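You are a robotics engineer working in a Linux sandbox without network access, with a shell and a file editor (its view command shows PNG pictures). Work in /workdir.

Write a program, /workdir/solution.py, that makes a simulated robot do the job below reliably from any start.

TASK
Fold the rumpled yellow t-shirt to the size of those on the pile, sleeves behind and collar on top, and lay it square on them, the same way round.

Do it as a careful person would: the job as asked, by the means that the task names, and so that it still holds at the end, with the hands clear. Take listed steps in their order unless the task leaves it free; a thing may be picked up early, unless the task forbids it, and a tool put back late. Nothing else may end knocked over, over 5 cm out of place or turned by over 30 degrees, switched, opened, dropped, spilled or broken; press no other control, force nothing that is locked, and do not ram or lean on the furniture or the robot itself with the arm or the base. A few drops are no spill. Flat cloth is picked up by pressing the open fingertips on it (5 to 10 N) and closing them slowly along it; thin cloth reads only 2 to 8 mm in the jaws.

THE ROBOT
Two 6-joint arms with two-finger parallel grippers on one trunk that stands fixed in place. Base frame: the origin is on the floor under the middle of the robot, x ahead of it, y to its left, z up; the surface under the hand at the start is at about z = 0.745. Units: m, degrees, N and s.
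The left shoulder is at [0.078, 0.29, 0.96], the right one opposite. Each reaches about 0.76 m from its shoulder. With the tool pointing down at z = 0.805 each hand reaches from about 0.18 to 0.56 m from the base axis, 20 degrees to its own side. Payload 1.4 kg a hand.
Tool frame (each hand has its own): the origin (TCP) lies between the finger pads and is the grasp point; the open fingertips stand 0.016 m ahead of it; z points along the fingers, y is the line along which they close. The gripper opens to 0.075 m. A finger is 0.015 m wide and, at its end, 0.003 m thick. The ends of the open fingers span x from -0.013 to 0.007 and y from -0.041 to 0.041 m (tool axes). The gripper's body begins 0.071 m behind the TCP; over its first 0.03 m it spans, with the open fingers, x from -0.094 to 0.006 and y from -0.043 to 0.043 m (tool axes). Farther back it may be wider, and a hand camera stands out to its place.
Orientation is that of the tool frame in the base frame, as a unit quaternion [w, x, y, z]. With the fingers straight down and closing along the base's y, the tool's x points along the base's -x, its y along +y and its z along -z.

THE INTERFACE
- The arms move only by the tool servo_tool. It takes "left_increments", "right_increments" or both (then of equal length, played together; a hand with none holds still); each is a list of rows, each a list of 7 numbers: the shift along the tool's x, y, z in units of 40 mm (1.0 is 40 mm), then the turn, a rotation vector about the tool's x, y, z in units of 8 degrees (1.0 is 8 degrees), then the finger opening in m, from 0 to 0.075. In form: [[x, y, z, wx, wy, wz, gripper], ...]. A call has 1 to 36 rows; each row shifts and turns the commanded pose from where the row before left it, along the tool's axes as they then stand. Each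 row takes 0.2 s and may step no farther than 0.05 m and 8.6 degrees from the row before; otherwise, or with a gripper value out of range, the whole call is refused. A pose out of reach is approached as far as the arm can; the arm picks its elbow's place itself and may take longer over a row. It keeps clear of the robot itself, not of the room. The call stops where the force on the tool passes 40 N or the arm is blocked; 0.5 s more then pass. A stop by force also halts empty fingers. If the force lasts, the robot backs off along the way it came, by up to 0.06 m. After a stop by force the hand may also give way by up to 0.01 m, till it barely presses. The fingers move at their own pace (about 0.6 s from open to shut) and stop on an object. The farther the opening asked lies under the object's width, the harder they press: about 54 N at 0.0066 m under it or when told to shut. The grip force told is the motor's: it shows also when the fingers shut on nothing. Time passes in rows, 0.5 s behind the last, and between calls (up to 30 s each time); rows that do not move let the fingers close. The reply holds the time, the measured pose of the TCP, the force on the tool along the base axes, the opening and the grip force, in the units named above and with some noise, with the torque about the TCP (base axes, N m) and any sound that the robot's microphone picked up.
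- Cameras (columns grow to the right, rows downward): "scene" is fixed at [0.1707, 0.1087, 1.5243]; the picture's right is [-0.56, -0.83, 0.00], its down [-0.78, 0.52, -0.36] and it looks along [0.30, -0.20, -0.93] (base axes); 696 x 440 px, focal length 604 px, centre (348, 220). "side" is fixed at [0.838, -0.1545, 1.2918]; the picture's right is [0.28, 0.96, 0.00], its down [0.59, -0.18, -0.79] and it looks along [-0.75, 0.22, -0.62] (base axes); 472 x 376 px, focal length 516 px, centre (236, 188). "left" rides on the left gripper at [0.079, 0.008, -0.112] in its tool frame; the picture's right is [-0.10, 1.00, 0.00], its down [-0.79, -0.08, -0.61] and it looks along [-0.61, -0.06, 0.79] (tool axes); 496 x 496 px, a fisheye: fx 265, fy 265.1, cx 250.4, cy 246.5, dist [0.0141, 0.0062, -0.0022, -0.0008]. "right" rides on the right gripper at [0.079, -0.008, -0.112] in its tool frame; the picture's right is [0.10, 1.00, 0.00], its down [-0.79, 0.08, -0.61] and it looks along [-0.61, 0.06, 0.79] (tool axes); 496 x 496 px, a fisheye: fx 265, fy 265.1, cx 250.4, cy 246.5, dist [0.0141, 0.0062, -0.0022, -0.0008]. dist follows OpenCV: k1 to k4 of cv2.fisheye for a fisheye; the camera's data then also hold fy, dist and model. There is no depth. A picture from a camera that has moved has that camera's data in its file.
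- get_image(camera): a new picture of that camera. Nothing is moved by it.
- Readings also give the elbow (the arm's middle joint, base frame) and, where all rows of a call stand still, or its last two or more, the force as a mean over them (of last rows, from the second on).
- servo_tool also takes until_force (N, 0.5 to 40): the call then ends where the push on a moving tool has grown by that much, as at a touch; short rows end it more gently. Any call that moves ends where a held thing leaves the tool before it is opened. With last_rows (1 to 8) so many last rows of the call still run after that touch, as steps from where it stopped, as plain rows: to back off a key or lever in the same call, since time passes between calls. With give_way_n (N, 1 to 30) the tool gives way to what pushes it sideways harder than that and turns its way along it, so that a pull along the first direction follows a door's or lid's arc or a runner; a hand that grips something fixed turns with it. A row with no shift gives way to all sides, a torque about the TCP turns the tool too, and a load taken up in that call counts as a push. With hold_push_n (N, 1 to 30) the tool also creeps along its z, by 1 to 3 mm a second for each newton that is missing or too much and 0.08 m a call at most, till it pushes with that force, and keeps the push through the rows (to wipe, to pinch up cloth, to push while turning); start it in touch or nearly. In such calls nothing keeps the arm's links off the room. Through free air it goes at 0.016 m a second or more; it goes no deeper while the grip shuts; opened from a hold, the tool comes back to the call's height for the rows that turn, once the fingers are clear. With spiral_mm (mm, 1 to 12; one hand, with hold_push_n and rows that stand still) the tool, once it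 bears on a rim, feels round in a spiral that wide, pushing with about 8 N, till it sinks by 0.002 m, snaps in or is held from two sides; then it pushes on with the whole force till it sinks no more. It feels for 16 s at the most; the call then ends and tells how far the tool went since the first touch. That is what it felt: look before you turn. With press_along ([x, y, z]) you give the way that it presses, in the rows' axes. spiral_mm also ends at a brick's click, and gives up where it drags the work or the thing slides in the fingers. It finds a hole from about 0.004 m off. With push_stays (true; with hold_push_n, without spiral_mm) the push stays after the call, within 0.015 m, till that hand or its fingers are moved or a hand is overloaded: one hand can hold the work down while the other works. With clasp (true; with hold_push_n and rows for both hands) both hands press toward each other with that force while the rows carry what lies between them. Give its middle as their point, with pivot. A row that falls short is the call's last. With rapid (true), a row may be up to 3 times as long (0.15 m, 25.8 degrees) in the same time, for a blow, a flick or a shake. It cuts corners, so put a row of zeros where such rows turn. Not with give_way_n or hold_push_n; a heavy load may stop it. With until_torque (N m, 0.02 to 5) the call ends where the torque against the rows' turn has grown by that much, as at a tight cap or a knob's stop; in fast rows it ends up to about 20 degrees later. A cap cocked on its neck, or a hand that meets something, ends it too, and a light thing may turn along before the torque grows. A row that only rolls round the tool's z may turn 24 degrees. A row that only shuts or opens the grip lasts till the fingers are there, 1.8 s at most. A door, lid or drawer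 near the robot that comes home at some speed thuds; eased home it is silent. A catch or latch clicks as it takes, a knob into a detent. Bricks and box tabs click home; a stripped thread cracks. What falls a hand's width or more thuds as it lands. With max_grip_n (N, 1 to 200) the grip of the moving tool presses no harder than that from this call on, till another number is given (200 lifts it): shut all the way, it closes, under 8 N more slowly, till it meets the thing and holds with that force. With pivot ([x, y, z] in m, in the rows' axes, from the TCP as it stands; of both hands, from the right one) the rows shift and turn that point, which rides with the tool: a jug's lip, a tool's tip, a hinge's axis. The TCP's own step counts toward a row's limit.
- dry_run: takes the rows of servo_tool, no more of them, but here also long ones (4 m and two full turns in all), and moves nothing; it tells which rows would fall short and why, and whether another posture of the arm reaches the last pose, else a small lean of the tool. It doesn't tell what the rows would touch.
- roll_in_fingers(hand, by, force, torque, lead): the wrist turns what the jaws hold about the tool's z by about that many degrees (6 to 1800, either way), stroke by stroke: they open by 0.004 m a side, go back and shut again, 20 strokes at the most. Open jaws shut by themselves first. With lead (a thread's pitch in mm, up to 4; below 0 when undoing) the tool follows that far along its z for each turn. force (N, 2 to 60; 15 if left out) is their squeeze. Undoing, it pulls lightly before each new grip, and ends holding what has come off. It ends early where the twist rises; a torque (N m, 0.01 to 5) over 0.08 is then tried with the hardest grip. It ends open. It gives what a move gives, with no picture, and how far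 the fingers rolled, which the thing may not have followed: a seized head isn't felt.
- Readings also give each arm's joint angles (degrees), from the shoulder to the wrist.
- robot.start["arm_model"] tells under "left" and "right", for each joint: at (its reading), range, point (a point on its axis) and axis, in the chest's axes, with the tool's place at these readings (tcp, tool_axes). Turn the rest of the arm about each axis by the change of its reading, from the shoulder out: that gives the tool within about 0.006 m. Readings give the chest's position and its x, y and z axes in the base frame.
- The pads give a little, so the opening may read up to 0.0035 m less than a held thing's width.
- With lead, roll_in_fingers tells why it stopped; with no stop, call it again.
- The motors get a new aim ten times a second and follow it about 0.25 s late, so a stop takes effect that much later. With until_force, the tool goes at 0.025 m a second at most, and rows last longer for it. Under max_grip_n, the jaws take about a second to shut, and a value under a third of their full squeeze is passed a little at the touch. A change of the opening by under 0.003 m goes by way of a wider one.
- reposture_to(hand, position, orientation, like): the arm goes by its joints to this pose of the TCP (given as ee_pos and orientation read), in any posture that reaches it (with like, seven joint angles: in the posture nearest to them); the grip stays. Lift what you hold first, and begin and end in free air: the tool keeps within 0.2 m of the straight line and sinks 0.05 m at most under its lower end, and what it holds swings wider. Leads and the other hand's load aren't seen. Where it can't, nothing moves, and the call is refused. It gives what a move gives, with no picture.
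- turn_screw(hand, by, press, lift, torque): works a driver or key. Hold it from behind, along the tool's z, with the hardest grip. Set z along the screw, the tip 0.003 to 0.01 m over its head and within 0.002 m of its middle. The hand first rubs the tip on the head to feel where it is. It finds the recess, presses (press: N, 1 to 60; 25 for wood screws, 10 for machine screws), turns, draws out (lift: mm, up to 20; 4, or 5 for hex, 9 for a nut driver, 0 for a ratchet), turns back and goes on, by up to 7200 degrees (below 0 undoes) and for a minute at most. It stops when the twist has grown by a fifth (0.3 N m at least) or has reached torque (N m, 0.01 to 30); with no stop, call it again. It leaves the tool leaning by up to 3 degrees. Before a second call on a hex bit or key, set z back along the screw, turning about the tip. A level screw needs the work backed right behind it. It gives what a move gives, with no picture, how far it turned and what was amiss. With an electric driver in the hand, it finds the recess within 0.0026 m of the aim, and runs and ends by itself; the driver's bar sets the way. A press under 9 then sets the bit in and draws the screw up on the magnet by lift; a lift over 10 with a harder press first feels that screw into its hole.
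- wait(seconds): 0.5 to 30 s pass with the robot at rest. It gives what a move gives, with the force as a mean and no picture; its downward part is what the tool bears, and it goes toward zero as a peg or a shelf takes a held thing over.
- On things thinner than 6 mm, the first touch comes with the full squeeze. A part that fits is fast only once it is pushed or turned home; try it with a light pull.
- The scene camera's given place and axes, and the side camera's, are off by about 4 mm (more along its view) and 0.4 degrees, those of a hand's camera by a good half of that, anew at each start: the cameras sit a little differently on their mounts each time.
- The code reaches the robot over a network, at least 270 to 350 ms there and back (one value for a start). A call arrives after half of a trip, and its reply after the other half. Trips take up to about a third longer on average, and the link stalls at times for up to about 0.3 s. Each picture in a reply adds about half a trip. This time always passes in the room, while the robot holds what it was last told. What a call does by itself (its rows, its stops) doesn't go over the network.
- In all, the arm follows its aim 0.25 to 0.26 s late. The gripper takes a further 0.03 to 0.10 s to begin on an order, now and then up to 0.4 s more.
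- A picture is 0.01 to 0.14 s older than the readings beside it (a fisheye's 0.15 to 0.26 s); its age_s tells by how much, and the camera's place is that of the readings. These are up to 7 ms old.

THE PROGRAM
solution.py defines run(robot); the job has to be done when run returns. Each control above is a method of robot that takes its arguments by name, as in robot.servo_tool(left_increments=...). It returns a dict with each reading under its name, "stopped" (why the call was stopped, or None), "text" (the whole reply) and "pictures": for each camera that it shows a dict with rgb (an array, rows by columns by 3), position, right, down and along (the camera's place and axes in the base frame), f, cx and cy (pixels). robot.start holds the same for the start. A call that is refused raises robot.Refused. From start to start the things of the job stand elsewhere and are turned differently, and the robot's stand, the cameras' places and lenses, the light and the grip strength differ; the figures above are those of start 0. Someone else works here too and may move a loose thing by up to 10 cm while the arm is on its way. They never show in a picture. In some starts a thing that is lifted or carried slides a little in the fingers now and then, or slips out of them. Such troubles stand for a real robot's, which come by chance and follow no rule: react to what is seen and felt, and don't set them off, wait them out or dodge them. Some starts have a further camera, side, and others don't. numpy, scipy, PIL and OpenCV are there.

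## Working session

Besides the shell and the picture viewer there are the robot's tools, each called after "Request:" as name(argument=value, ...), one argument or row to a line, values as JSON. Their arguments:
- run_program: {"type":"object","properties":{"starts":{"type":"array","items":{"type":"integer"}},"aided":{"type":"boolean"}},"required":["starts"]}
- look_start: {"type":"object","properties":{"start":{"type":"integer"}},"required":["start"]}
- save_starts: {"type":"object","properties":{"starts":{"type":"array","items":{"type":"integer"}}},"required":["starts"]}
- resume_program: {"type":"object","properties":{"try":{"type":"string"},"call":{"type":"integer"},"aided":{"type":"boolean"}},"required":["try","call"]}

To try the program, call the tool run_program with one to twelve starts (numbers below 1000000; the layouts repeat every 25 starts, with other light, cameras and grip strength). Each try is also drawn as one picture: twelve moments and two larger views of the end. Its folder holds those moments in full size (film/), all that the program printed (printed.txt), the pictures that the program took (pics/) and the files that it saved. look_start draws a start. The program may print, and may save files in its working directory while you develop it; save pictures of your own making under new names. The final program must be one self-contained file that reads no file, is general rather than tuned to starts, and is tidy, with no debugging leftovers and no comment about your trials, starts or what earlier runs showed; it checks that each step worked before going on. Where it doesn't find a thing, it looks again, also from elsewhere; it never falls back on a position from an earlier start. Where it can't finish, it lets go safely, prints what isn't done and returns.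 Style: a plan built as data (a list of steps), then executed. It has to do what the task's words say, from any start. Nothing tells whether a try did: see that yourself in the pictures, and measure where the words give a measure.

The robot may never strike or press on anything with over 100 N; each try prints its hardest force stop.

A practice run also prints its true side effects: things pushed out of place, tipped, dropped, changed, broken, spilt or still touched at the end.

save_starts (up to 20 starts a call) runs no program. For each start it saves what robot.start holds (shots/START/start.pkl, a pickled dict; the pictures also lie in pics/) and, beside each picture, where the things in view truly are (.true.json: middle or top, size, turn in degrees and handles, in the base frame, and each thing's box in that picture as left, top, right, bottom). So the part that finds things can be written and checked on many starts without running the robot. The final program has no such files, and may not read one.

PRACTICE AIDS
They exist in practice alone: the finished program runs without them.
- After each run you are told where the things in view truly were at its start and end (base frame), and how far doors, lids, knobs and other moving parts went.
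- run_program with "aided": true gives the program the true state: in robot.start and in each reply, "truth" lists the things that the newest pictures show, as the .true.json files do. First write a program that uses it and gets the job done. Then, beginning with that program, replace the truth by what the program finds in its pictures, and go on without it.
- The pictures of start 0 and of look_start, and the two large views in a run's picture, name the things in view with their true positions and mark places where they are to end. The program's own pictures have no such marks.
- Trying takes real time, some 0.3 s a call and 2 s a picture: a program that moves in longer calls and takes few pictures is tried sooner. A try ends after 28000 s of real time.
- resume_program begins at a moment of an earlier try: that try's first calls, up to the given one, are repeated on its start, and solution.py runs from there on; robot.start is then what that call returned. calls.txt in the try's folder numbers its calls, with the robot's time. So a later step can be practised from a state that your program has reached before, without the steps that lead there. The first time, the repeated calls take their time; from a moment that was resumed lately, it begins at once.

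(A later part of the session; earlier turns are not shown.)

```bash
cd /workdir/dev; sed -n 1,420p job.py
```

```text
from shirt import *
import dbg  #dbg

# ---------------------------------------------------------------- movements

SIDE = {"left": 1, "right": -1}
FAST = 0.10                 # metres a row in free air
PILE_TOP = TABLE + 0.042
PILE_SIZE = (0.186, 0.226)  # width and length of a folded shirt
FOLDED = folded_outline(*PILE_SIZE)
BOX = np.array([(-0.5, 0.0), (0.5, 0.0), (0.5, 1.0), (-0.5, 1.0)])
HEM_SPAN = 0.297            # between two hands that hold the hem's corners
TIME_LIMIT = 900.0

PARK = {"left": To([0.17, 0.47, 1.02], tool(35, 15), 0.0), "right": To([0.17, -0.47, 1.02], tool(-35, 15), 0.0)}
LOOK = {"left": To([0.37, 0.37, 1.10], tool(-30, 22, -60), 0.0), "right": To([0.37, -0.16, 1.10], tool(30, 22, 60), 0.0)}
ASIDE = {"left": To([0.22, 0.40, 1.05], tool(20, 15, -50)), "right": To([0.22, -0.40, 1.05], tool(-20, 15, 50))}
OVER_PILE = [{**LOOK, "right": To([0.38, -0.27, 1.10], tool(15, 24, -100), 0.0)},
             {**LOOK, "right": To([0.38, -0.27, 1.10], tool(-15, 24, 100), 0.0)}]
SIGHTS = [
    LOOK,
    {"left": To([0.25, 0.26, 0.96], tool(-60, 15)), "right": To([0.30, -0.28, 0.96], tool(60, 15))},
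    {"left": To([0.55, 0.20, 0.92], tool(-15, 20, -30)), "right": To([0.53, -0.12, 0.92], tool(20, 20, 30))},
    {"left": To([0.36, 0.16, 0.96], tool(0, 10, 20)), "right": To([0.30, -0.08, 0.90], tool(10, 5, -10))},
]


@dataclass
class Grip:
    """How one hand is to pinch an edge."""
    edge: Edge
    heads: tuple            # the tool leans toward one of these headings, rather the first, and closes across it
    lean: float = 0.0       # degrees at least
    depth: float = 0.028    # how far into the cloth the pinch reaches
    opening: float = 0.04
    scoop: float = 0.0      # degrees by which the outer finger is tipped down
    z: float = TABLE


@dataclass
class Line:
    """Where the two hands stand: their middle, and the heading from the right one to the left."""
    middle: tuple
    head: float = 90.0

    def ends(self, width):
        return {h: np.array(self.middle) + s * width / 2 * direction(self.head) for h, s in SIDE.items()}


@dataclass
class Lay:
    """The shirt hangs from both hands at one line and is drawn out over the table to another."""
    hang: Line
    end: Line
    heads: tuple            # of the left and the right tool at the end


def tips_at(r, xy, z, grip=None):
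    return To(at(xy, z) - TIP * r[:, 2], r, grip)


def fingertips(arm):
    p, r = arm.pose()
    return p + TIP * r[:, 2]


def uncrossed(arms, left, right, gap):
    """Whether each hand, at its place, keeps well to its own side of the other arm."""
    places = {"left": left, "right": right}
    for h, other in (HANDS, HANDS[::-1]):
        along, offset = places[other] - arms[other].base, places[h] - arms[other].base
        if offset @ along < along @ along and SIDE[h] * offset @ across(unit(along)) < gap:
            return False
    return True


def end_grip(edge, depth=0.03, z=TABLE):
    """A pinch across a tip of the cloth."""
    return Grip(edge, tuple(sorted((heading(edge.inward), heading(-edge.inward)), key=abs)), 0, depth, 0.05, z=z)


def corner_grip(edge, twist):
    """A pinch along the diagonal of one of the hem's corners."""
    return Grip(edge, (heading(edge.inward) + twist, heading(edge.inward) - twist / 2), 12, 0.032, 0.045)


def tool_choices(arm, xy, heads, lean=0.0):
    """Tool axes that reach this place of the table with both fingertips level, the best first."""
    bearing, reach = arm.bearing(xy), arm.reach(xy)
    options, given = [], []
    for off in range(-112, 113, 4):
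        facing = np.cos(np.radians(off))
        pitches = [p for p in range(int(lean), 47) if reach + 0.025 * (facing - 1) - 0.0047 * p * facing < 0.457]
        off_trunk = abs(np.cos(np.radians(bearing + off))) <= np.interp(xy[0], [0.21, 0.29], [0.25, 1.0])
        if pitches and off_trunk:
            astray = min(abs(wrap(bearing + off - head)) + 25 * rank for rank, head in enumerate(heads))
            options.append((astray + 0.6 * pitches[0] + 0.12 * abs(off + 30 * SIDE[arm.name]), bearing + off, pitches[0]))
    for _, head, pitch in sorted(options):
        if all(abs(head - other) > 14 for other in given):
            to = tips_at(tool(head, pitch), xy, TABLE + 0.03)
            p, r = arm.true_chain(arm.posture(to.p, to.r))[:2]
            if np.linalg.norm(p - to.p) < 0.002 and np.linalg.norm(turn_between(r, to.r)) < 0.06:
                given.append(head)
                log('   axes', arm.name, np.round(xy, 3), 'wanted', np.round(wrap(np.array(heads))), 'got', round(head), pitch)  #dbg
                yield to.r


def best_tool(arm, xy, heads, lean=0.0):
    return next(tool_choices(arm, xy, heads, lean), tool(arm.bearing(xy), 46))


def hanging(arm, xy, z):
    """The hand holds something up high, its camera to the outside."""
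    pitch = np.interp(arm.reach(xy), [0.2, 0.7], [51, 85]) + (z - 1.2) * 100
    roll = np.interp(arm.reach(xy), [0.25, 0.4], [0, -60 * SIDE[arm.name]])
    return tips_at(tool(0.9 * arm.bearing(xy), min(pitch, 88), roll), xy, z)


def carrying(arms, frame, down, z, half):
    """Both hands hold one edge of the folded shirt, across the frame, leaning toward each other."""
    poses = {}
    for h, s in SIDE.items():
        xy = frame.place(s * half, down)
        bearing, reach = arms[h].bearing(xy), arms[h].reach(xy)
        head = np.clip(wrap(frame.head - s * 85 - bearing), *np.interp(reach, [0.42, 0.62], [100, 20]) * np.array([-1, 1])) + bearing
        pitch = np.interp(reach, [0.5, 0.7], [24, 51]) + (z - 0.8) * np.interp(reach, [0.3, 0.6], [-40, 60])
        forward = np.radians(np.interp(z, [0.8, 1.0], [0, 22]) * np.interp(reach, [0.35, 0.55], [1, 0]))
        poses[h] = tips_at(turn(forward * np.cross(at(direction(bearing), 0.0), UP)) @ tool(head, pitch), xy, z)
    return poses


def shake(poses, stroke):
    down = Leg({h: To(np.array(to.p) - stroke * UP) for h, to in poses.items()}, 0.14)
    return [down, Leg(poses, 0.14)] * 2


def pinch_legs(arms, grips, axes):
    """Come down astride the edge, press on it and close along the table."""
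    stages = [{} for _ in range(5)]
    for h, grip in grips.items():
        way = at(grip.edge.inward, 0.0)
        r = turn(np.radians(grip.scoop) * np.cross(way, UP)) @ axes[h]
        span, slant = grip.opening * abs(r[:, 1] @ way), grip.opening / 2 * abs(r[2, 1]) * UP
        touch = at(grip.edge.xy, grip.z) + (grip.depth - 0.275 * grip.opening - 0.225 * span) * way + slant - TIP * r[:, 2]
        sink = np.interp(arms[h].reach(touch), [0.22, 0.55], [0.007, 0.014])
        # A pressing arm gives way outward from its shoulder, so the push is aimed back by as much.
        pressed = touch - sink * UP - 0.75 * sink * at(direction(arms[h].bearing(touch)), 0.0)
        poses = [To(touch + 0.07 * UP, r, grip.opening), To(touch + 0.06 * UP, r), To(touch + 0.012 * UP, r),
                 To(pressed, r), To(pressed + 0.25 * span * way - slant + 0.001 * UP, r, 0.0)]
        for stage, pose in zip(stages, poses):
            stage[h] = pose
    return [Leg(stages[0], FAST), Leg(stages[1]), Leg(stages[2]), Leg(stages[3], rows=3), Leg(stages[4], rows=4)]


def release_legs(ends, z, sweep, opening=0.035, lead=0.008):
    """Let go at each hand's (axes, place, way), stroke the freed end flat along the way, and rise."""
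    def stage(along, height, grip=None):
        return {h: tips_at(r, xy + (lead + along) * way, z + height, grip) for h, (r, xy, way) in ends.items()}

    return [Leg(stage(0.0, 0.004, opening), rows=3), Leg(stage(sweep, 0.002), 0.02), Leg(stage(sweep + 0.006, 0.075))]


def fold_legs(arms, ends, height, z, sweep):
    """Carry what is pinched over in an arc to each hand's (axes, place), and let it go there."""
    starts = {h: (arms[h].aim()[1], fingertips(arms[h])[:2]) for h in ends}
    legs, count = [], 6 if height < 0.1 else 8
    for share in np.arange(1, count + 1) / count:
        along = 0.3 * (1 - np.cos(np.pi * share)) + 0.4 * share
        level = TABLE + (z - TABLE) * share + height * np.sin(np.pi * share)
        legs.append(Leg({h: tips_at(turn(share * turn_between(r, ends[h][0])) @ r, xy + (ends[h][1] - xy) * along, level)
                         for h, (r, xy) in starts.items()}, 0.035))
    return legs + release_legs({h: (r, xy, unit(xy - starts[h][1])) for h, (r, xy) in ends.items()}, z, sweep)


# ---------------------------------------------------------------- the job

class Unfinished(Exception):
    """The job cannot be brought to its end."""


class Job:
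    def __init__(self, robot):
        self.body = Body(robot)
        self.arms, self.move = self.body.arms, self.body.move
        self.grain = self.pile = self.views = self.mask = self.frame = self.package = None
        self.moves = [None]     # the unfolding moves made so far
        self.put_down = {}      # where each hand let go at the end of the last one
        self.missed = []        # where pinches have failed since then

    # ---- looking

    def hand_view(self, hand, z):
        """A hand camera's view, set right by the grain of the table where that shows."""
        picture = self.body.picture(hand)
        found = match_grain(View(picture), self.grain, 1.4)
        return View(moved(picture, found[0]) if found else picture, z)

    def survey(self, z=TABLE + 0.003):
        """Find the shirt, from all three cameras; if it doesn't show, from elsewhere."""
        for sight in [LOOK, *OVER_PILE, *SIGHTS[1:]]:
            self.move(Leg(sight, FAST), Leg({}, rows=2))
            self.views = [View(self.body.picture("scene"), z)] + [self.hand_view(h, z) for h in HANDS]
            self.mask = shirt_mask(self.views)
            dbg.truth(); save('survey', dbg.draw(self.views, self.mask)); dbg.state(self)  #dbg
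            if area(self.mask) > 0.008:
                return
        raise Unfinished("the yellow shirt is nowhere to be seen")

    def calibrate(self):
        """Learn how the arms truly stand, by matching the table's grain between the cameras."""
        self.move(Leg(PARK, FAST))
        self.grain = View(self.body.picture("scene")).grain()
        learnt = dict.fromkeys(HANDS, 0)
        for sight in SIGHTS:
            self.move(Leg(sight, FAST), Leg({}, rows=2))
            for h, arm in self.arms.items():
                view = View(self.body.picture(h))
                found = match_grain(view, self.grain, 3.5 if learnt[h] else 8.4)
                if found:
                    learnt[h] += arm.learn(view.picture["position"], *found)
        for h in HANDS:
            if not learnt[h]:
                print(f"The {h} arm could not be calibrated and goes by its readings.")

    def look_at_pile(self, z, sights=OVER_PILE):
        views = []
        for sight in sights:
            self.move(Leg(sight, FAST), Leg({}, rows=2))
            views.append(self.hand_view("right", z))
        return views

    def find_pile(self):
        for sights in (OVER_PILE, SIGHTS):
            views = self.look_at_pile(PILE_TOP - 0.007, sights)
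            share, frame = fit_pile(views, FOLDED)
            log('pile', share, frame, ST.get('pile')); save('pile', dbg.draw(views, fill(frame.place(*FOLDED.T)) if frame else None))  #dbg
            if share > 0.6:
                self.pile = frame
                return
        raise Unfinished("the pile is nowhere to be seen")

    # ---- holding

    def holds(self, hand):
        return self.arms[hand].grip < 0.001 and self.arms[hand].width > 0.0008

    def reach_for(self, grips):
        """The legs that make these pinches; None if the arms cannot."""
        choices = {h: tool_choices(self.arms[h], g.edge.xy + g.depth / 2 * g.edge.inward, g.heads, g.lean)
                   for h, g in grips.items()}
        axes, short = {}, list(grips)
        # A dry run goes by the fingers as they stand.
        if any(self.arms[h].grip < g.opening for h, g in grips.items()):
            self.move(Leg({h: To(grip=g.opening + 0.006) for h, g in grips.items()}, rows=2))
        for _ in range(6):
            axes.update({h: next(choices[h], None) for h in short if h in grips})
            if any(r is None for r in axes.values()):
                break
            legs = pinch_legs(self.arms, grips, axes)
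            short = self.body.falling_short(*legs)
            if not short:
                return legs
        return None

    def pinch(self, grips, legs=None):
        """Take hold; a hand that comes up empty tries again a little deeper in the cloth."""
        for _ in range(3):
            legs = legs or self.reach_for(grips)
            if not legs:
                raise Trouble("the place to pinch is out of reach")
            try:
                self.move(*legs)
                grips = {h: replace(g, depth=g.depth + 0.012) for h, g in grips.items() if not self.holds(h)}
            except Trouble as trouble:
                print(f"A pinch was cut short: {trouble}")
            if not grips:
                return
            log('REPINCH', list(grips))  #dbg
            self.rise(grips)
            legs = None
        raise Trouble("the fingers did not get hold of the cloth")

    def rise(self, hands):
        """Open these hands where they are, and lift them off."""
        self.move(Leg({h: To(self.arms[h].pose()[0] + 0.008 * UP, grip=0.045) for h in hands}, rows=3),
                  Leg({h: To(self.arms[h].pose()[0] + 0.12 * UP) for h in hands}))
        self.body.settle()

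    def carry(self, *legs):
        """Move with cloth in hand, and make sure that it is still there."""
        hands = [h for h in HANDS if self.holds(h)]
        self.move(*legs)
        if not all(self.holds(h) for h in hands):
            raise Trouble("the cloth slipped out of the fingers")

    def let_go(self):
        """Put down whatever the hands hold, and bring them into free air: together, or else one by one."""
        for hands in (HANDS, HANDS[:1], HANDS[1:], HANDS[:1], HANDS):
            try:
                low = [h for h in hands if fingertips(self.arms[h])[2] < PILE_TOP + 0.06]
                if low:
                    self.rise(low)
                self.body.settle()
                if any(self.holds(h) for h in hands):
                    places = Line((0.40, 0.15)).ends(0.26)
                    self.move(Leg({h: hanging(self.arms[h], places[h], 1.2) for h in hands}, 0.07),
                              Leg({h: tips_at(tool(0, 15), places[h], TABLE + 0.05) for h in hands}, 0.06),
                              Leg({h: To(grip=0.05) for h in hands}))
                self.move(Leg({h: LOOK[h] for h in hands}, 0.07))
                if hands == HANDS:
                    return
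            except Trouble as trouble:
                print(f"While letting go: {trouble}")

    # ---- unfolding

    def room(self):
        """How far to the left the work has to move to keep off the pile."""
        return float(np.clip(self.pile.place(*FOLDED.T)[:, 1].max() + 0.14, 0.0, 0.10))

    def course(self, name, width):
        shift = self.room()
        if name == "away":
            return Lay(Line((0.21, 0.145 + shift)), Line((0.633, 0.048 + 0.5 * shift), 76), (-45, 35))
        if name == "aside":
            return Lay(Line((0.49, 0.25), 28), Line((0.42, 0.02), 2), (-55, 90))
        y = max(0.14, width / 2 - 0.10) + shift
        return Lay(Line((0.69, y - 0.03)), Line((0.29, y)), (-92, 92))

    def hem_moves(self, a, b):
        """The way to lay the shirt down by the hem's corners near these places, face down and away from the robot."""
        corners = hem_corners(self.mask, a, b)
        if corners:
            (left, right), twist = (corners, -90) if self.face_up() else (corners[::-1], 90)
            if uncrossed(self.arms, left.xy, right.xy, 0.115):
                yield "away", {"left": corner_grip(left, twist), "right": corner_grip(right, -twist)}

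    def cuff_moves(self, a, b):
        """Ways to spread the shirt by its cuffs, or, if it would land face up, to lay them aside so as to change hands."""
        for name, grips in self.pair_moves("cuffs", a, b):
            left, right = (grips[h].edge.xy for h in HANDS)
            body_beyond = (cells_of(self.mask).mean(0) - left) @ across(right - left) > 0
            yield "aside" if self.face_up() == body_beyond else name, grips

    def pair_moves(self, name, a, b):
        """Ways to spread the shirt between two of its ends."""
        for left, right in sorted([(a, b), (b, a)], key=lambda pair: -pair[0].xy[1]):
            if uncrossed(self.arms, left.xy, right.xy, 0.16) and np.linalg.norm(a.xy - b.xy) > 0.17:
                yield name, {"left": end_grip(left), "right": end_grip(right)}

    def face_up(self):
        return area(print_mask(self.views)) > 0.0004

    def free_ends(self):
        """The hem's corners and the cuffs, where the shirt lies open enough to tell them."""
        if area(self.mask) < 0.074:
            return {}
        flat, frame = fit_outline(self.mask, OUTLINE)
        share, lie = max((flat + 0.03, Lie(frame, 0.0, 1.0)), fit_folded(self.mask), key=lambda fit: fit[0])
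        ends = free_ends(self.mask, lie) if share > 0.86 else {}
        if flat > 0.84 and abs(wrap(lie.frame.head - frame.head)) < 20:
            ends = {**free_ends(self.mask, Lie(frame, 0.0, 1.0)), **ends}
        log('   fit', round(share, 2), round(area(self.mask), 3), round(lie.frame.head), round(lie.way), round(lie.offset, 2), {k: e.xy.round(3).tolist() for k, e in ends.items()}, round(area(print_mask(self.views)) * 1e4))  #dbg
        return ends

    def known_moves(self, ends):
        """The moves that the ends which could be told apart allow."""
        if ("hem", 1) in ends and ("hem", -1) in ends:
            yield from self.hem_moves(ends["hem", 1].xy, ends["hem", -1].xy)
        if ("cuff", 1) in ends and ("cuff", -1) in ends:
            yield from self.cuff_moves(ends["cuff", 1], ends["cuff", -1])
        sides = [(ends["hem", sign], ends["cuff", sign]) for sign in (1, -1) if ("hem", sign) in ends and ("cuff", sign) in ends]
        # Laid down by the right hand, the hem comes to lie where both hands can take it.
        for hand in HANDS[::-1]:
            for hem, cuff in sides:
                yield from (move for move in self.pair_moves("side", hem, cuff) if move[1][hand].edge is hem)

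    def next_moves(self, last):
        """The move that follows from where the last one has left the cuffs."""
        cells = cells_of(self.mask)
        if last == "aside":
            far, near = (tip_near(self.mask, xy, unit(cells.mean(0) - xy)) for xy in self.put_down.values())
            if far and near and uncrossed(self.arms, near.xy, far.xy, 0.105):
                yield "cuffs", {"left": corner_grip(near, -90), "right": corner_grip(far, -90)}
        elif last == "away" and area(self.mask) > 0.085:
            along = unit(self.put_down["left"] - self.put_down["right"])
            chest = cells[(cells - self.put_down["left"]) @ across(along) > 0.19]
            if len(chest) > 2000:
                ways = [unit(s * along + 0.3 * across(along)) for s in SIDE.values()]
                cuffs = [tip_near(self.mask, chest[np.argmax(chest @ way)], -way) for way in ways]
                yield from self.cuff_moves(*cuffs) if all(cuffs) else []

    def blind_moves(self, outer):
        """Two-handed moves by the outline alone: what hung lowest in the last move is mostly a true corner."""
        cells = cells_of(self.mask)
        if len(self.put_down) == 2:
            a, b = self.put_down.values()
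            apex = max(outer, key=lambda tip: abs((tip.xy - a) @ across(b - a)))
            held = [max(outer, key=lambda tip: tip.xy @ way) for way in (a - b, b - a)]
            for end in sorted(held, key=lambda tip: len(around(cells, tip.xy, 0.05))):
                yield from self.pair_moves("apex", apex, end)
        elif self.put_down:
            a, b = max(combinations(outer, 2), key=lambda pair: np.linalg.norm(pair[0].xy - pair[1].xy))
            log('   string', round(np.linalg.norm(a.xy - b.xy), 3))  #dbg
            if np.linalg.norm(a.xy - b.xy) > 0.39:
                yield from self.pair_moves("ends", a, b)

    def unfolding_moves(self):
        """What could be done with the shirt as it lies, by name and grips, the most useful first."""
        last, outer, ends = self.moves[-1], tips(self.mask), {}
        if "string" in self.moves[-12:] or len(self.moves) < 12:
            yield from self.next_moves(last)
            ends = self.free_ends()
            known = list(self.known_moves(ends))
            yield from (move for move in known if move[0] != last)
            if self.moves[-3:] != ["apex"] * 3:
                yield from self.blind_moves(outer)
            yield from (move for move in known if move[0] == last)
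        middle = cells_of(self.mask).mean(0)
        origin = np.mean(list(self.put_down.values()) or [middle], 0)
```

```bash
cd /workdir/dev; sed -n 420,700p job.py
```

```text
        origin = np.mean(list(self.put_down.values()) or [middle], 0)
        outer.sort(key=lambda tip: -np.linalg.norm(tip.xy - origin))
        heap = np.linalg.norm(outer[0].xy - middle) < 0.11
        for hand in HANDS:
            for tip in [*ends.values(), *outer[:10]]:
                on_pile = fill(self.pile.place(*FOLDED.T))[tuple(to_cell(tip.xy + 0.02 * tip.inward).astype(int)[::-1])]
                yield "string", {hand: end_grip(tip, 0.036 if heap else 0.03, PILE_TOP if on_pile else TABLE)}

    def string_out(self, hand):
        """Shake the shirt out from the one hand that holds it, and draw it out along the table."""
        other, shift = HANDS[hand == "left"], self.room()
        top, end = np.array([0.52, -0.08 + shift]), np.array([0.32, 0.42 + shift] if hand == "left" else [0.38, 0.15])
        high = {hand: To(at(top, 1.28), tool(self.arms[hand].bearing(top), 88))}
        r, way = tool(self.arms[hand].bearing(end) * 0.5, 5), unit(end - top)
        self.carry(Leg({hand: To(self.arms[hand].pose()[0] + 0.10 * UP), other: ASIDE[other]}, 0.07), Leg(high, 0.07),
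                   *shake(high, 0.08), Leg({hand: tips_at(r, end - 0.05 * way, TABLE + 0.07)}, 0.06),
                   Leg({hand: tips_at(r, end, TABLE + 0.02)}))
        self.move(*release_legs({hand: (r, end, way)}, TABLE + 0.02, 0.012, 0.05))
        self.put_down = {hand: end}
        return "string"

    def span(self):
        return float(np.linalg.norm(fingertips(self.arms["left"]) - fingertips(self.arms["right"])))

    def held(self, line, width, z):
        return {h: hanging(self.arms[h], xy, z) for h, xy in line.ends(width).items()}

    def stretch(self, line, z):
        """Lift the shirt and draw the hands apart till it holds them back; the width that it has between them."""
        legs = [Leg({h: To(self.arms[h].pose()[0] + 0.08 * UP) for h in HANDS}, 0.06)]
        for width in np.arange(max(self.span() + 0.035, 0.2), 0.60, 0.04):
            self.carry(*legs, Leg(self.held(line, width, z), 0.07))
            legs, short = [], width - self.span()
            log('   stretch', round(width, 3), round(short, 3))  #dbg
            if short > 0.02:
                return min(self.span() - 0.25 * short, 0.50)
        return 0.50

    def lay(self, name):
        """Shake the shirt out between both hands, and lay it down; the name of the move that it has become."""
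        middle = Line((0.47, 0.13))
        width = self.stretch(middle, 1.24)
        if width < 0.23:
            self.move(Leg({"right": To(grip=0.05)}, rows=2))
            return self.string_out("left")
        if name == "away" and width > HEM_SPAN + 0.05:
            name = "ends"
        if name == "aside":
            width = min(width, HEM_SPAN + 0.01)
        lay, level = self.course(name, width), TABLE + np.interp(width, [0.35, 0.42], [0.42, 0.37])
        log('   LAY', name, round(width, 3))  #dbg
        ends = lay.end.ends(width - 0.012)
        back = across(direction(lay.end.head))
        back *= np.sign(back @ np.subtract(lay.hang.middle, lay.end.middle))
        inward = {h: unit(back - s * direction(lay.end.head)) for h, s in SIDE.items()}
        axes = {h: best_tool(self.arms[h], ends[h] - 0.02 * back, (head,), 10) for h, head in zip(HANDS, lay.heads)}
        high = self.held(middle, width, 1.24)
        self.carry(Leg(high), *shake(high, 0.06), Leg(self.held(lay.hang, width, level + 0.03), 0.05), Leg({}, rows=2))
        self.move(Leg(self.held(replace(lay.hang, middle=lay.hang.middle - 0.015 * back), width, level - 0.01)),
                  Leg({h: tips_at(axes[h], xy + 0.07 * back, TABLE + 0.03) for h, xy in lay.end.ends(width).items()}, 0.05),
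                  Leg({h: tips_at(axes[h], ends[h], TABLE + 0.012) for h in HANDS}, 0.025),
                  *release_legs({h: (axes[h], ends[h], unit(-back - inward[h])) for h in HANDS}, TABLE + 0.012, 0.02))
        self.put_down = {h: ends[h] - 0.025 * inward[h] for h in HANDS}
        return name

    def lies_ready(self):
        """Whether the shirt's body lies flat and face down, its collar toward the robot."""
        if area(self.mask) < 0.11:
            return False
        share, f = fit_outline(self.mask, OUTLINE)
        wanted, self.frame = fill(f.place(*OUTLINE.T)), f
        chest, skirt = (overlap(self.mask & part, wanted & part) for part in (f.patch(0.14, -0.08, 0.23), f.patch(0.3, 0.23, 0.5)))
        log('   flat', round(share, 3), round(chest, 3), round(skirt, 3), round(area(self.mask), 3), f, round(area(print_mask(self.views)) * 1e4))  #dbg
        return (share > 0.86 and chest > 0.95 and skirt > 0.92 and not self.face_up()
                and abs(wrap(f.head - 165)) < 14 and f.top[0] > 0.205 and self.arms["right"].reach(f.place(0.07, LENGTH)) < 0.655)

    def lay_out(self):
        self.survey()
        while not self.lies_ready():
            if self.body.time > TIME_LIMIT:
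                raise Unfinished("the shirt did not come to lie flat in time")
            for name, grips in self.unfolding_moves():
                log('MOVE?', name, {h: g.edge.xy.round(3).tolist() for h, g in grips.items()})  #dbg
                places = [grip.edge.xy for grip in grips.values()]
                legs = all(np.linalg.norm(xy - old) > 0.02 for xy in places for old in self.missed) and self.reach_for(grips)
                if legs:
                    break
            else:
                raise Unfinished("no end of the shirt can be reached")
            self.missed = self.missed[-2:] + places
            self.pinch(grips, legs)
            self.missed, self.put_down = [], {}
            self.moves.append("dropped")
            self.moves[-1] = self.string_out(*grips) if name == "string" else self.lay(name)
            self.survey()
        self.moves.append("folded")
        self.put_down = {}

    # ---- folding; the shirt's collar is toward the robot, so each hand works at the side opposite in sign

    def fold_side(self, hand, down, line, z, sweep):
        """Pinch this hand's edge of the shirt so far from the collar, and turn it over about a line so far from the middle."""
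        f, s = self.frame, SIDE[hand]
        edge = rim(self.mask, f.place(0.0, down), -s * f.left)
        out = abs(f.measure(edge)[0]) - line
        log('   side', hand, round(down, 3), round(out + line, 3))  #dbg
        if out > 0.015:
            self.pinch({hand: Grip(Edge(edge, s * f.left), (f.head + 180,))})
            to = f.place(-s * (line - out + 0.019), down + 0.003)
            axes = best_tool(self.arms[hand], to + 0.03 * s * f.left, (f.head + 180,))
            self.move(*fold_legs(self.arms, {hand: (axes, to)}, 0.55 * out + 0.01, z, sweep), Leg({hand: LOOK[hand]}, FAST))

    def fold_hem_corners(self):
        for h in HANDS:
            self.fold_side(h, LENGTH - 0.045, 0.087, TABLE + 0.012, 0.018)
        self.survey(TABLE + 0.006)

    def fold_sleeves(self):
        f = self.frame
        for h, line, height in (("left", 0.094, 0.014), ("right", 0.086, 0.02)):
            if dbg.start_number() % 2: h = HANDS[h == "left"]  #dbg
            self.fold_side(h, 0.145, line, TABLE + height, 0.05)
        self.survey(TABLE + 0.012)
        chest = f.patch(0.3, -0.05, 0.21)
        share = overlap(self.mask & chest, fill(f.place(*FOLDED.T)) & chest)
        log('   chest', round(share, 3))  #dbg
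        if share < 0.7:
            raise Trouble("the sleeves did not stay folded in")

    def bulges(self):
        """For each hand whose side of the shirt stands out too far: how far from the collar it does so most."""
        side, down = self.frame.measure(cells_of(self.mask))
        side, down = side[down < LENGTH - 0.03], down[down < LENGTH - 0.03]
        excess = {h: -s * side - np.interp(down, [0.2, 0.3], [0.114, 0.104]) for h, s in SIDE.items()}
        return {h: float(np.median(down[e > e.max() - 0.003])) for h, e in excess.items() if e.max() > 0}

    def tuck_in(self):
        for _ in range(2):
            bulges = self.bulges()
            log('   bulges', bulges)  #dbg
            for h, down in bulges.items():
                self.fold_side(h, min(down, LENGTH - 0.045), 0.082, TABLE + 0.02, 0.025)
            if bulges:
                self.survey(TABLE + 0.012)
        self.measure((PILE_SIZE[0], LENGTH), 0.85, "the sides did not stay folded in")

    def measure(self, size, least, failure):
        """Make sure that the shirt lies folded to about this size."""
        self.package = fit_package(self.mask, self.frame, size)
        log('   PKG', self.package)  #dbg
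        if self.package.share < least or np.abs(np.subtract(self.package.size, size)).max() > 0.035:
            raise Trouble(failure)
        self.frame = self.package.frame

    def fold_in_half(self):
        f, (width, length), grips = self.frame, self.package.size, {}
        for h, s in SIDE.items():
            corner = tip_near(self.mask, f.place(-s * (width / 2 - 0.01), length - 0.005), unit(f.up + s * f.left))
            if not corner:
                raise Trouble("a corner of the hem is not where it should be")
            grips[h] = Grip(corner, (f.head + 180 - s * 45,), 25, 0.036, 0.048)
        self.pinch(grips)
        half = self.span() / 2 + 0.002
        log('   half', half)  #dbg
        ends = {h: (tool(f.head + 180 - s * 100, 32), f.place(-s * half, 0.046)) for h, s in SIDE.items()}
        self.move(*fold_legs(self.arms, ends, 0.125, TABLE + 0.024, 0.028))
        self.survey(TABLE + 0.018)
        self.measure((PILE_SIZE[0], LENGTH / 2), 0.86, "the shirt did not stay folded in half")

    # ---- stacking

    def stack(self):
        """Lift the folded shirt by its fold, and lay it on the pile the other way up, collar first."""
        f, (width, length) = self.frame, self.package.size
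        folds = {h: Edge(rim(self.mask, f.place(-s * (width / 2 - 0.03), 0.1), -f.up), f.up) for h, s in SIDE.items()}
        self.pinch({h: Grip(folds[h], (f.head + 180 - s * 90,), 24, 0.04, 0.06, 4) for h, s in SIDE.items()})
        half, turned = self.span() / 2 + 0.003, Frame(f.place(0.0, length), wrap(f.head + 180))

        def over(frame, down, z):
            return carrying(self.arms, frame, down, z, half)

        self.carry(Leg(over(turned, 0.05, 0.85)), Leg(over(turned, 0.13, 0.96)), Leg(over(turned, 0.13, 1.06)))
        dbg.peek(self, 'hang', ('side', 'right'))  #dbg
        g, last = Frame(self.pile.place(0.006, 0.0), self.pile.head), 0.092 + length / 2
        self.carry(Leg(over(g, 0.0, 1.06)), Leg(over(g, -0.025, PILE_TOP + 0.235), 0.02), Leg({}, rows=2))
        end = over(g, last, PILE_TOP + 0.02)
        self.carry(Leg(over(g, 0.015, PILE_TOP + 0.2), 0.02), Leg(over(g, last - 0.03, PILE_TOP + 0.052), 0.025), Leg(end, 0.02))
        try:
            self.move(*release_legs({h: (end[h].r, g.place(s * half, last), -g.up) for h, s in SIDE.items()},
                                    PILE_TOP + 0.022, 0.015, 0.04, 0.012))
        except Trouble:
            self.let_go()

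    def flaws(self):
        """What is amiss with the shirt as it lies on the pile."""
        self.views = self.look_at_pile(PILE_TOP + 0.014)
        self.mask = shirt_mask(self.views)
        save('end', dbg.draw(self.views, self.mask, self.pile.place(*FOLDED.T))); dbg.truth()  #dbg
        if area(self.mask) < 0.01:
            return ["it is not on the pile"]
        shirt = fit_package(self.mask, self.pile, PILE_SIZE)
        corners = [frame.place(*(BOX * size).T) for frame, size in ((shirt.frame, shirt.size), (self.pile, PILE_SIZE))]
        off = np.abs(np.subtract(self.pile.measure(corners[0]), self.pile.measure(corners[1]))).max()
        red = area(np.all([view.red for view in self.views], 0))
        log('END', shirt, 'off', round(off, 3), 'print', round(area(print_mask(self.views)) * 1e4), 'red', round(red * 1e4), self.pile)  #dbg
        tests = {"it is not square": shirt.share < 0.89,
                 "it is not of the pile's size": np.abs(np.subtract(shirt.size, PILE_SIZE)).max() > 0.028,
                 "something sticks out": shirt.jut > 0.018,
                 "it is off the pile's edges": off > 0.028 or red > 0.007,
                 "its front does not show": area(print_mask(self.views)) < 0.0015}
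        return [flaw for flaw, found in tests.items() if found]

    def take_off(self):
        """Take the shirt off the pile by its middle, without pressing down to the shirt beneath."""
        middle = Edge(cells_of(self.mask).mean(0), self.pile.up)
        self.pinch({"right": Grip(middle, (90.0, 0.0), 10, 0.025, 0.05, z=PILE_TOP + 0.018)})
        self.moves.append(self.string_out("right"))

    def check(self):
        flaws = self.flaws()
        if flaws and ST.get('once'): raise Unfinished(str(flaws))  #dbg
        if flaws and self.body.time > TIME_LIMIT:
            raise Unfinished("the shirt is not neat: " + ", ".join(flaws))
        if flaws:
            if area(self.mask & fill(self.pile.place(*FOLDED.T))) > 0.01:
                self.take_off()
            raise Trouble(", ".join(flaws))
        self.move(Leg(PARK, FAST))


@dataclass
class Step:
    """One step of the plan, and the step to go back to if it goes wrong."""
    what: str
    do: object
    fall_back: object = None


PLAN = [
    Step("calibrate the arms", Job.calibrate),
    Step("find the pile", Job.find_pile),
    Step("lay the shirt out flat, face down", Job.lay_out),
    Step("fold the hem's corners in", Job.fold_hem_corners, Job.lay_out),
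    Step("fold the sleeves in", Job.fold_sleeves, Job.lay_out),
    Step("tuck in what stands out", Job.tuck_in, Job.lay_out),
    Step("fold the hem up to the collar", Job.fold_in_half, Job.lay_out),
    Step("look at the pile again", Job.find_pile),
    Step("turn the shirt over onto the pile", Job.stack, Job.lay_out),
    Step("check the result", Job.check, Job.lay_out),
]


def run(robot):
    job, index = ST.get('resume') or (Job(robot), 0)  #clean: job, index = Job(robot), 0
    while index < len(PLAN):
        step = PLAN[index]
        log('STEP', step.what, job.body.time)  #dbg
        try:
            if job.body.time > TIME_LIMIT + 200:
                raise Unfinished("the time is up")
            step.do(job)
            index += 1
        except (Trouble, robot.Refused) as trouble:
            print(f"Could not {step.what}: {trouble}. Trying again.")
            log('TROUBLE', trouble)  #dbg
            job.let_go()
            if step.fall_back and ST.get('once'): return  #dbg
            if step.fall_back:
                index = [other.do for other in PLAN].index(step.fall_back)
        except Unfinished as reason:
            job.let_go()
            print(f"Stopped, as {reason}. Not done: " + "; ".join(other.what for other in PLAN[index:]) + ".")
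            return
    print("The shirt lies folded on the pile.")
```

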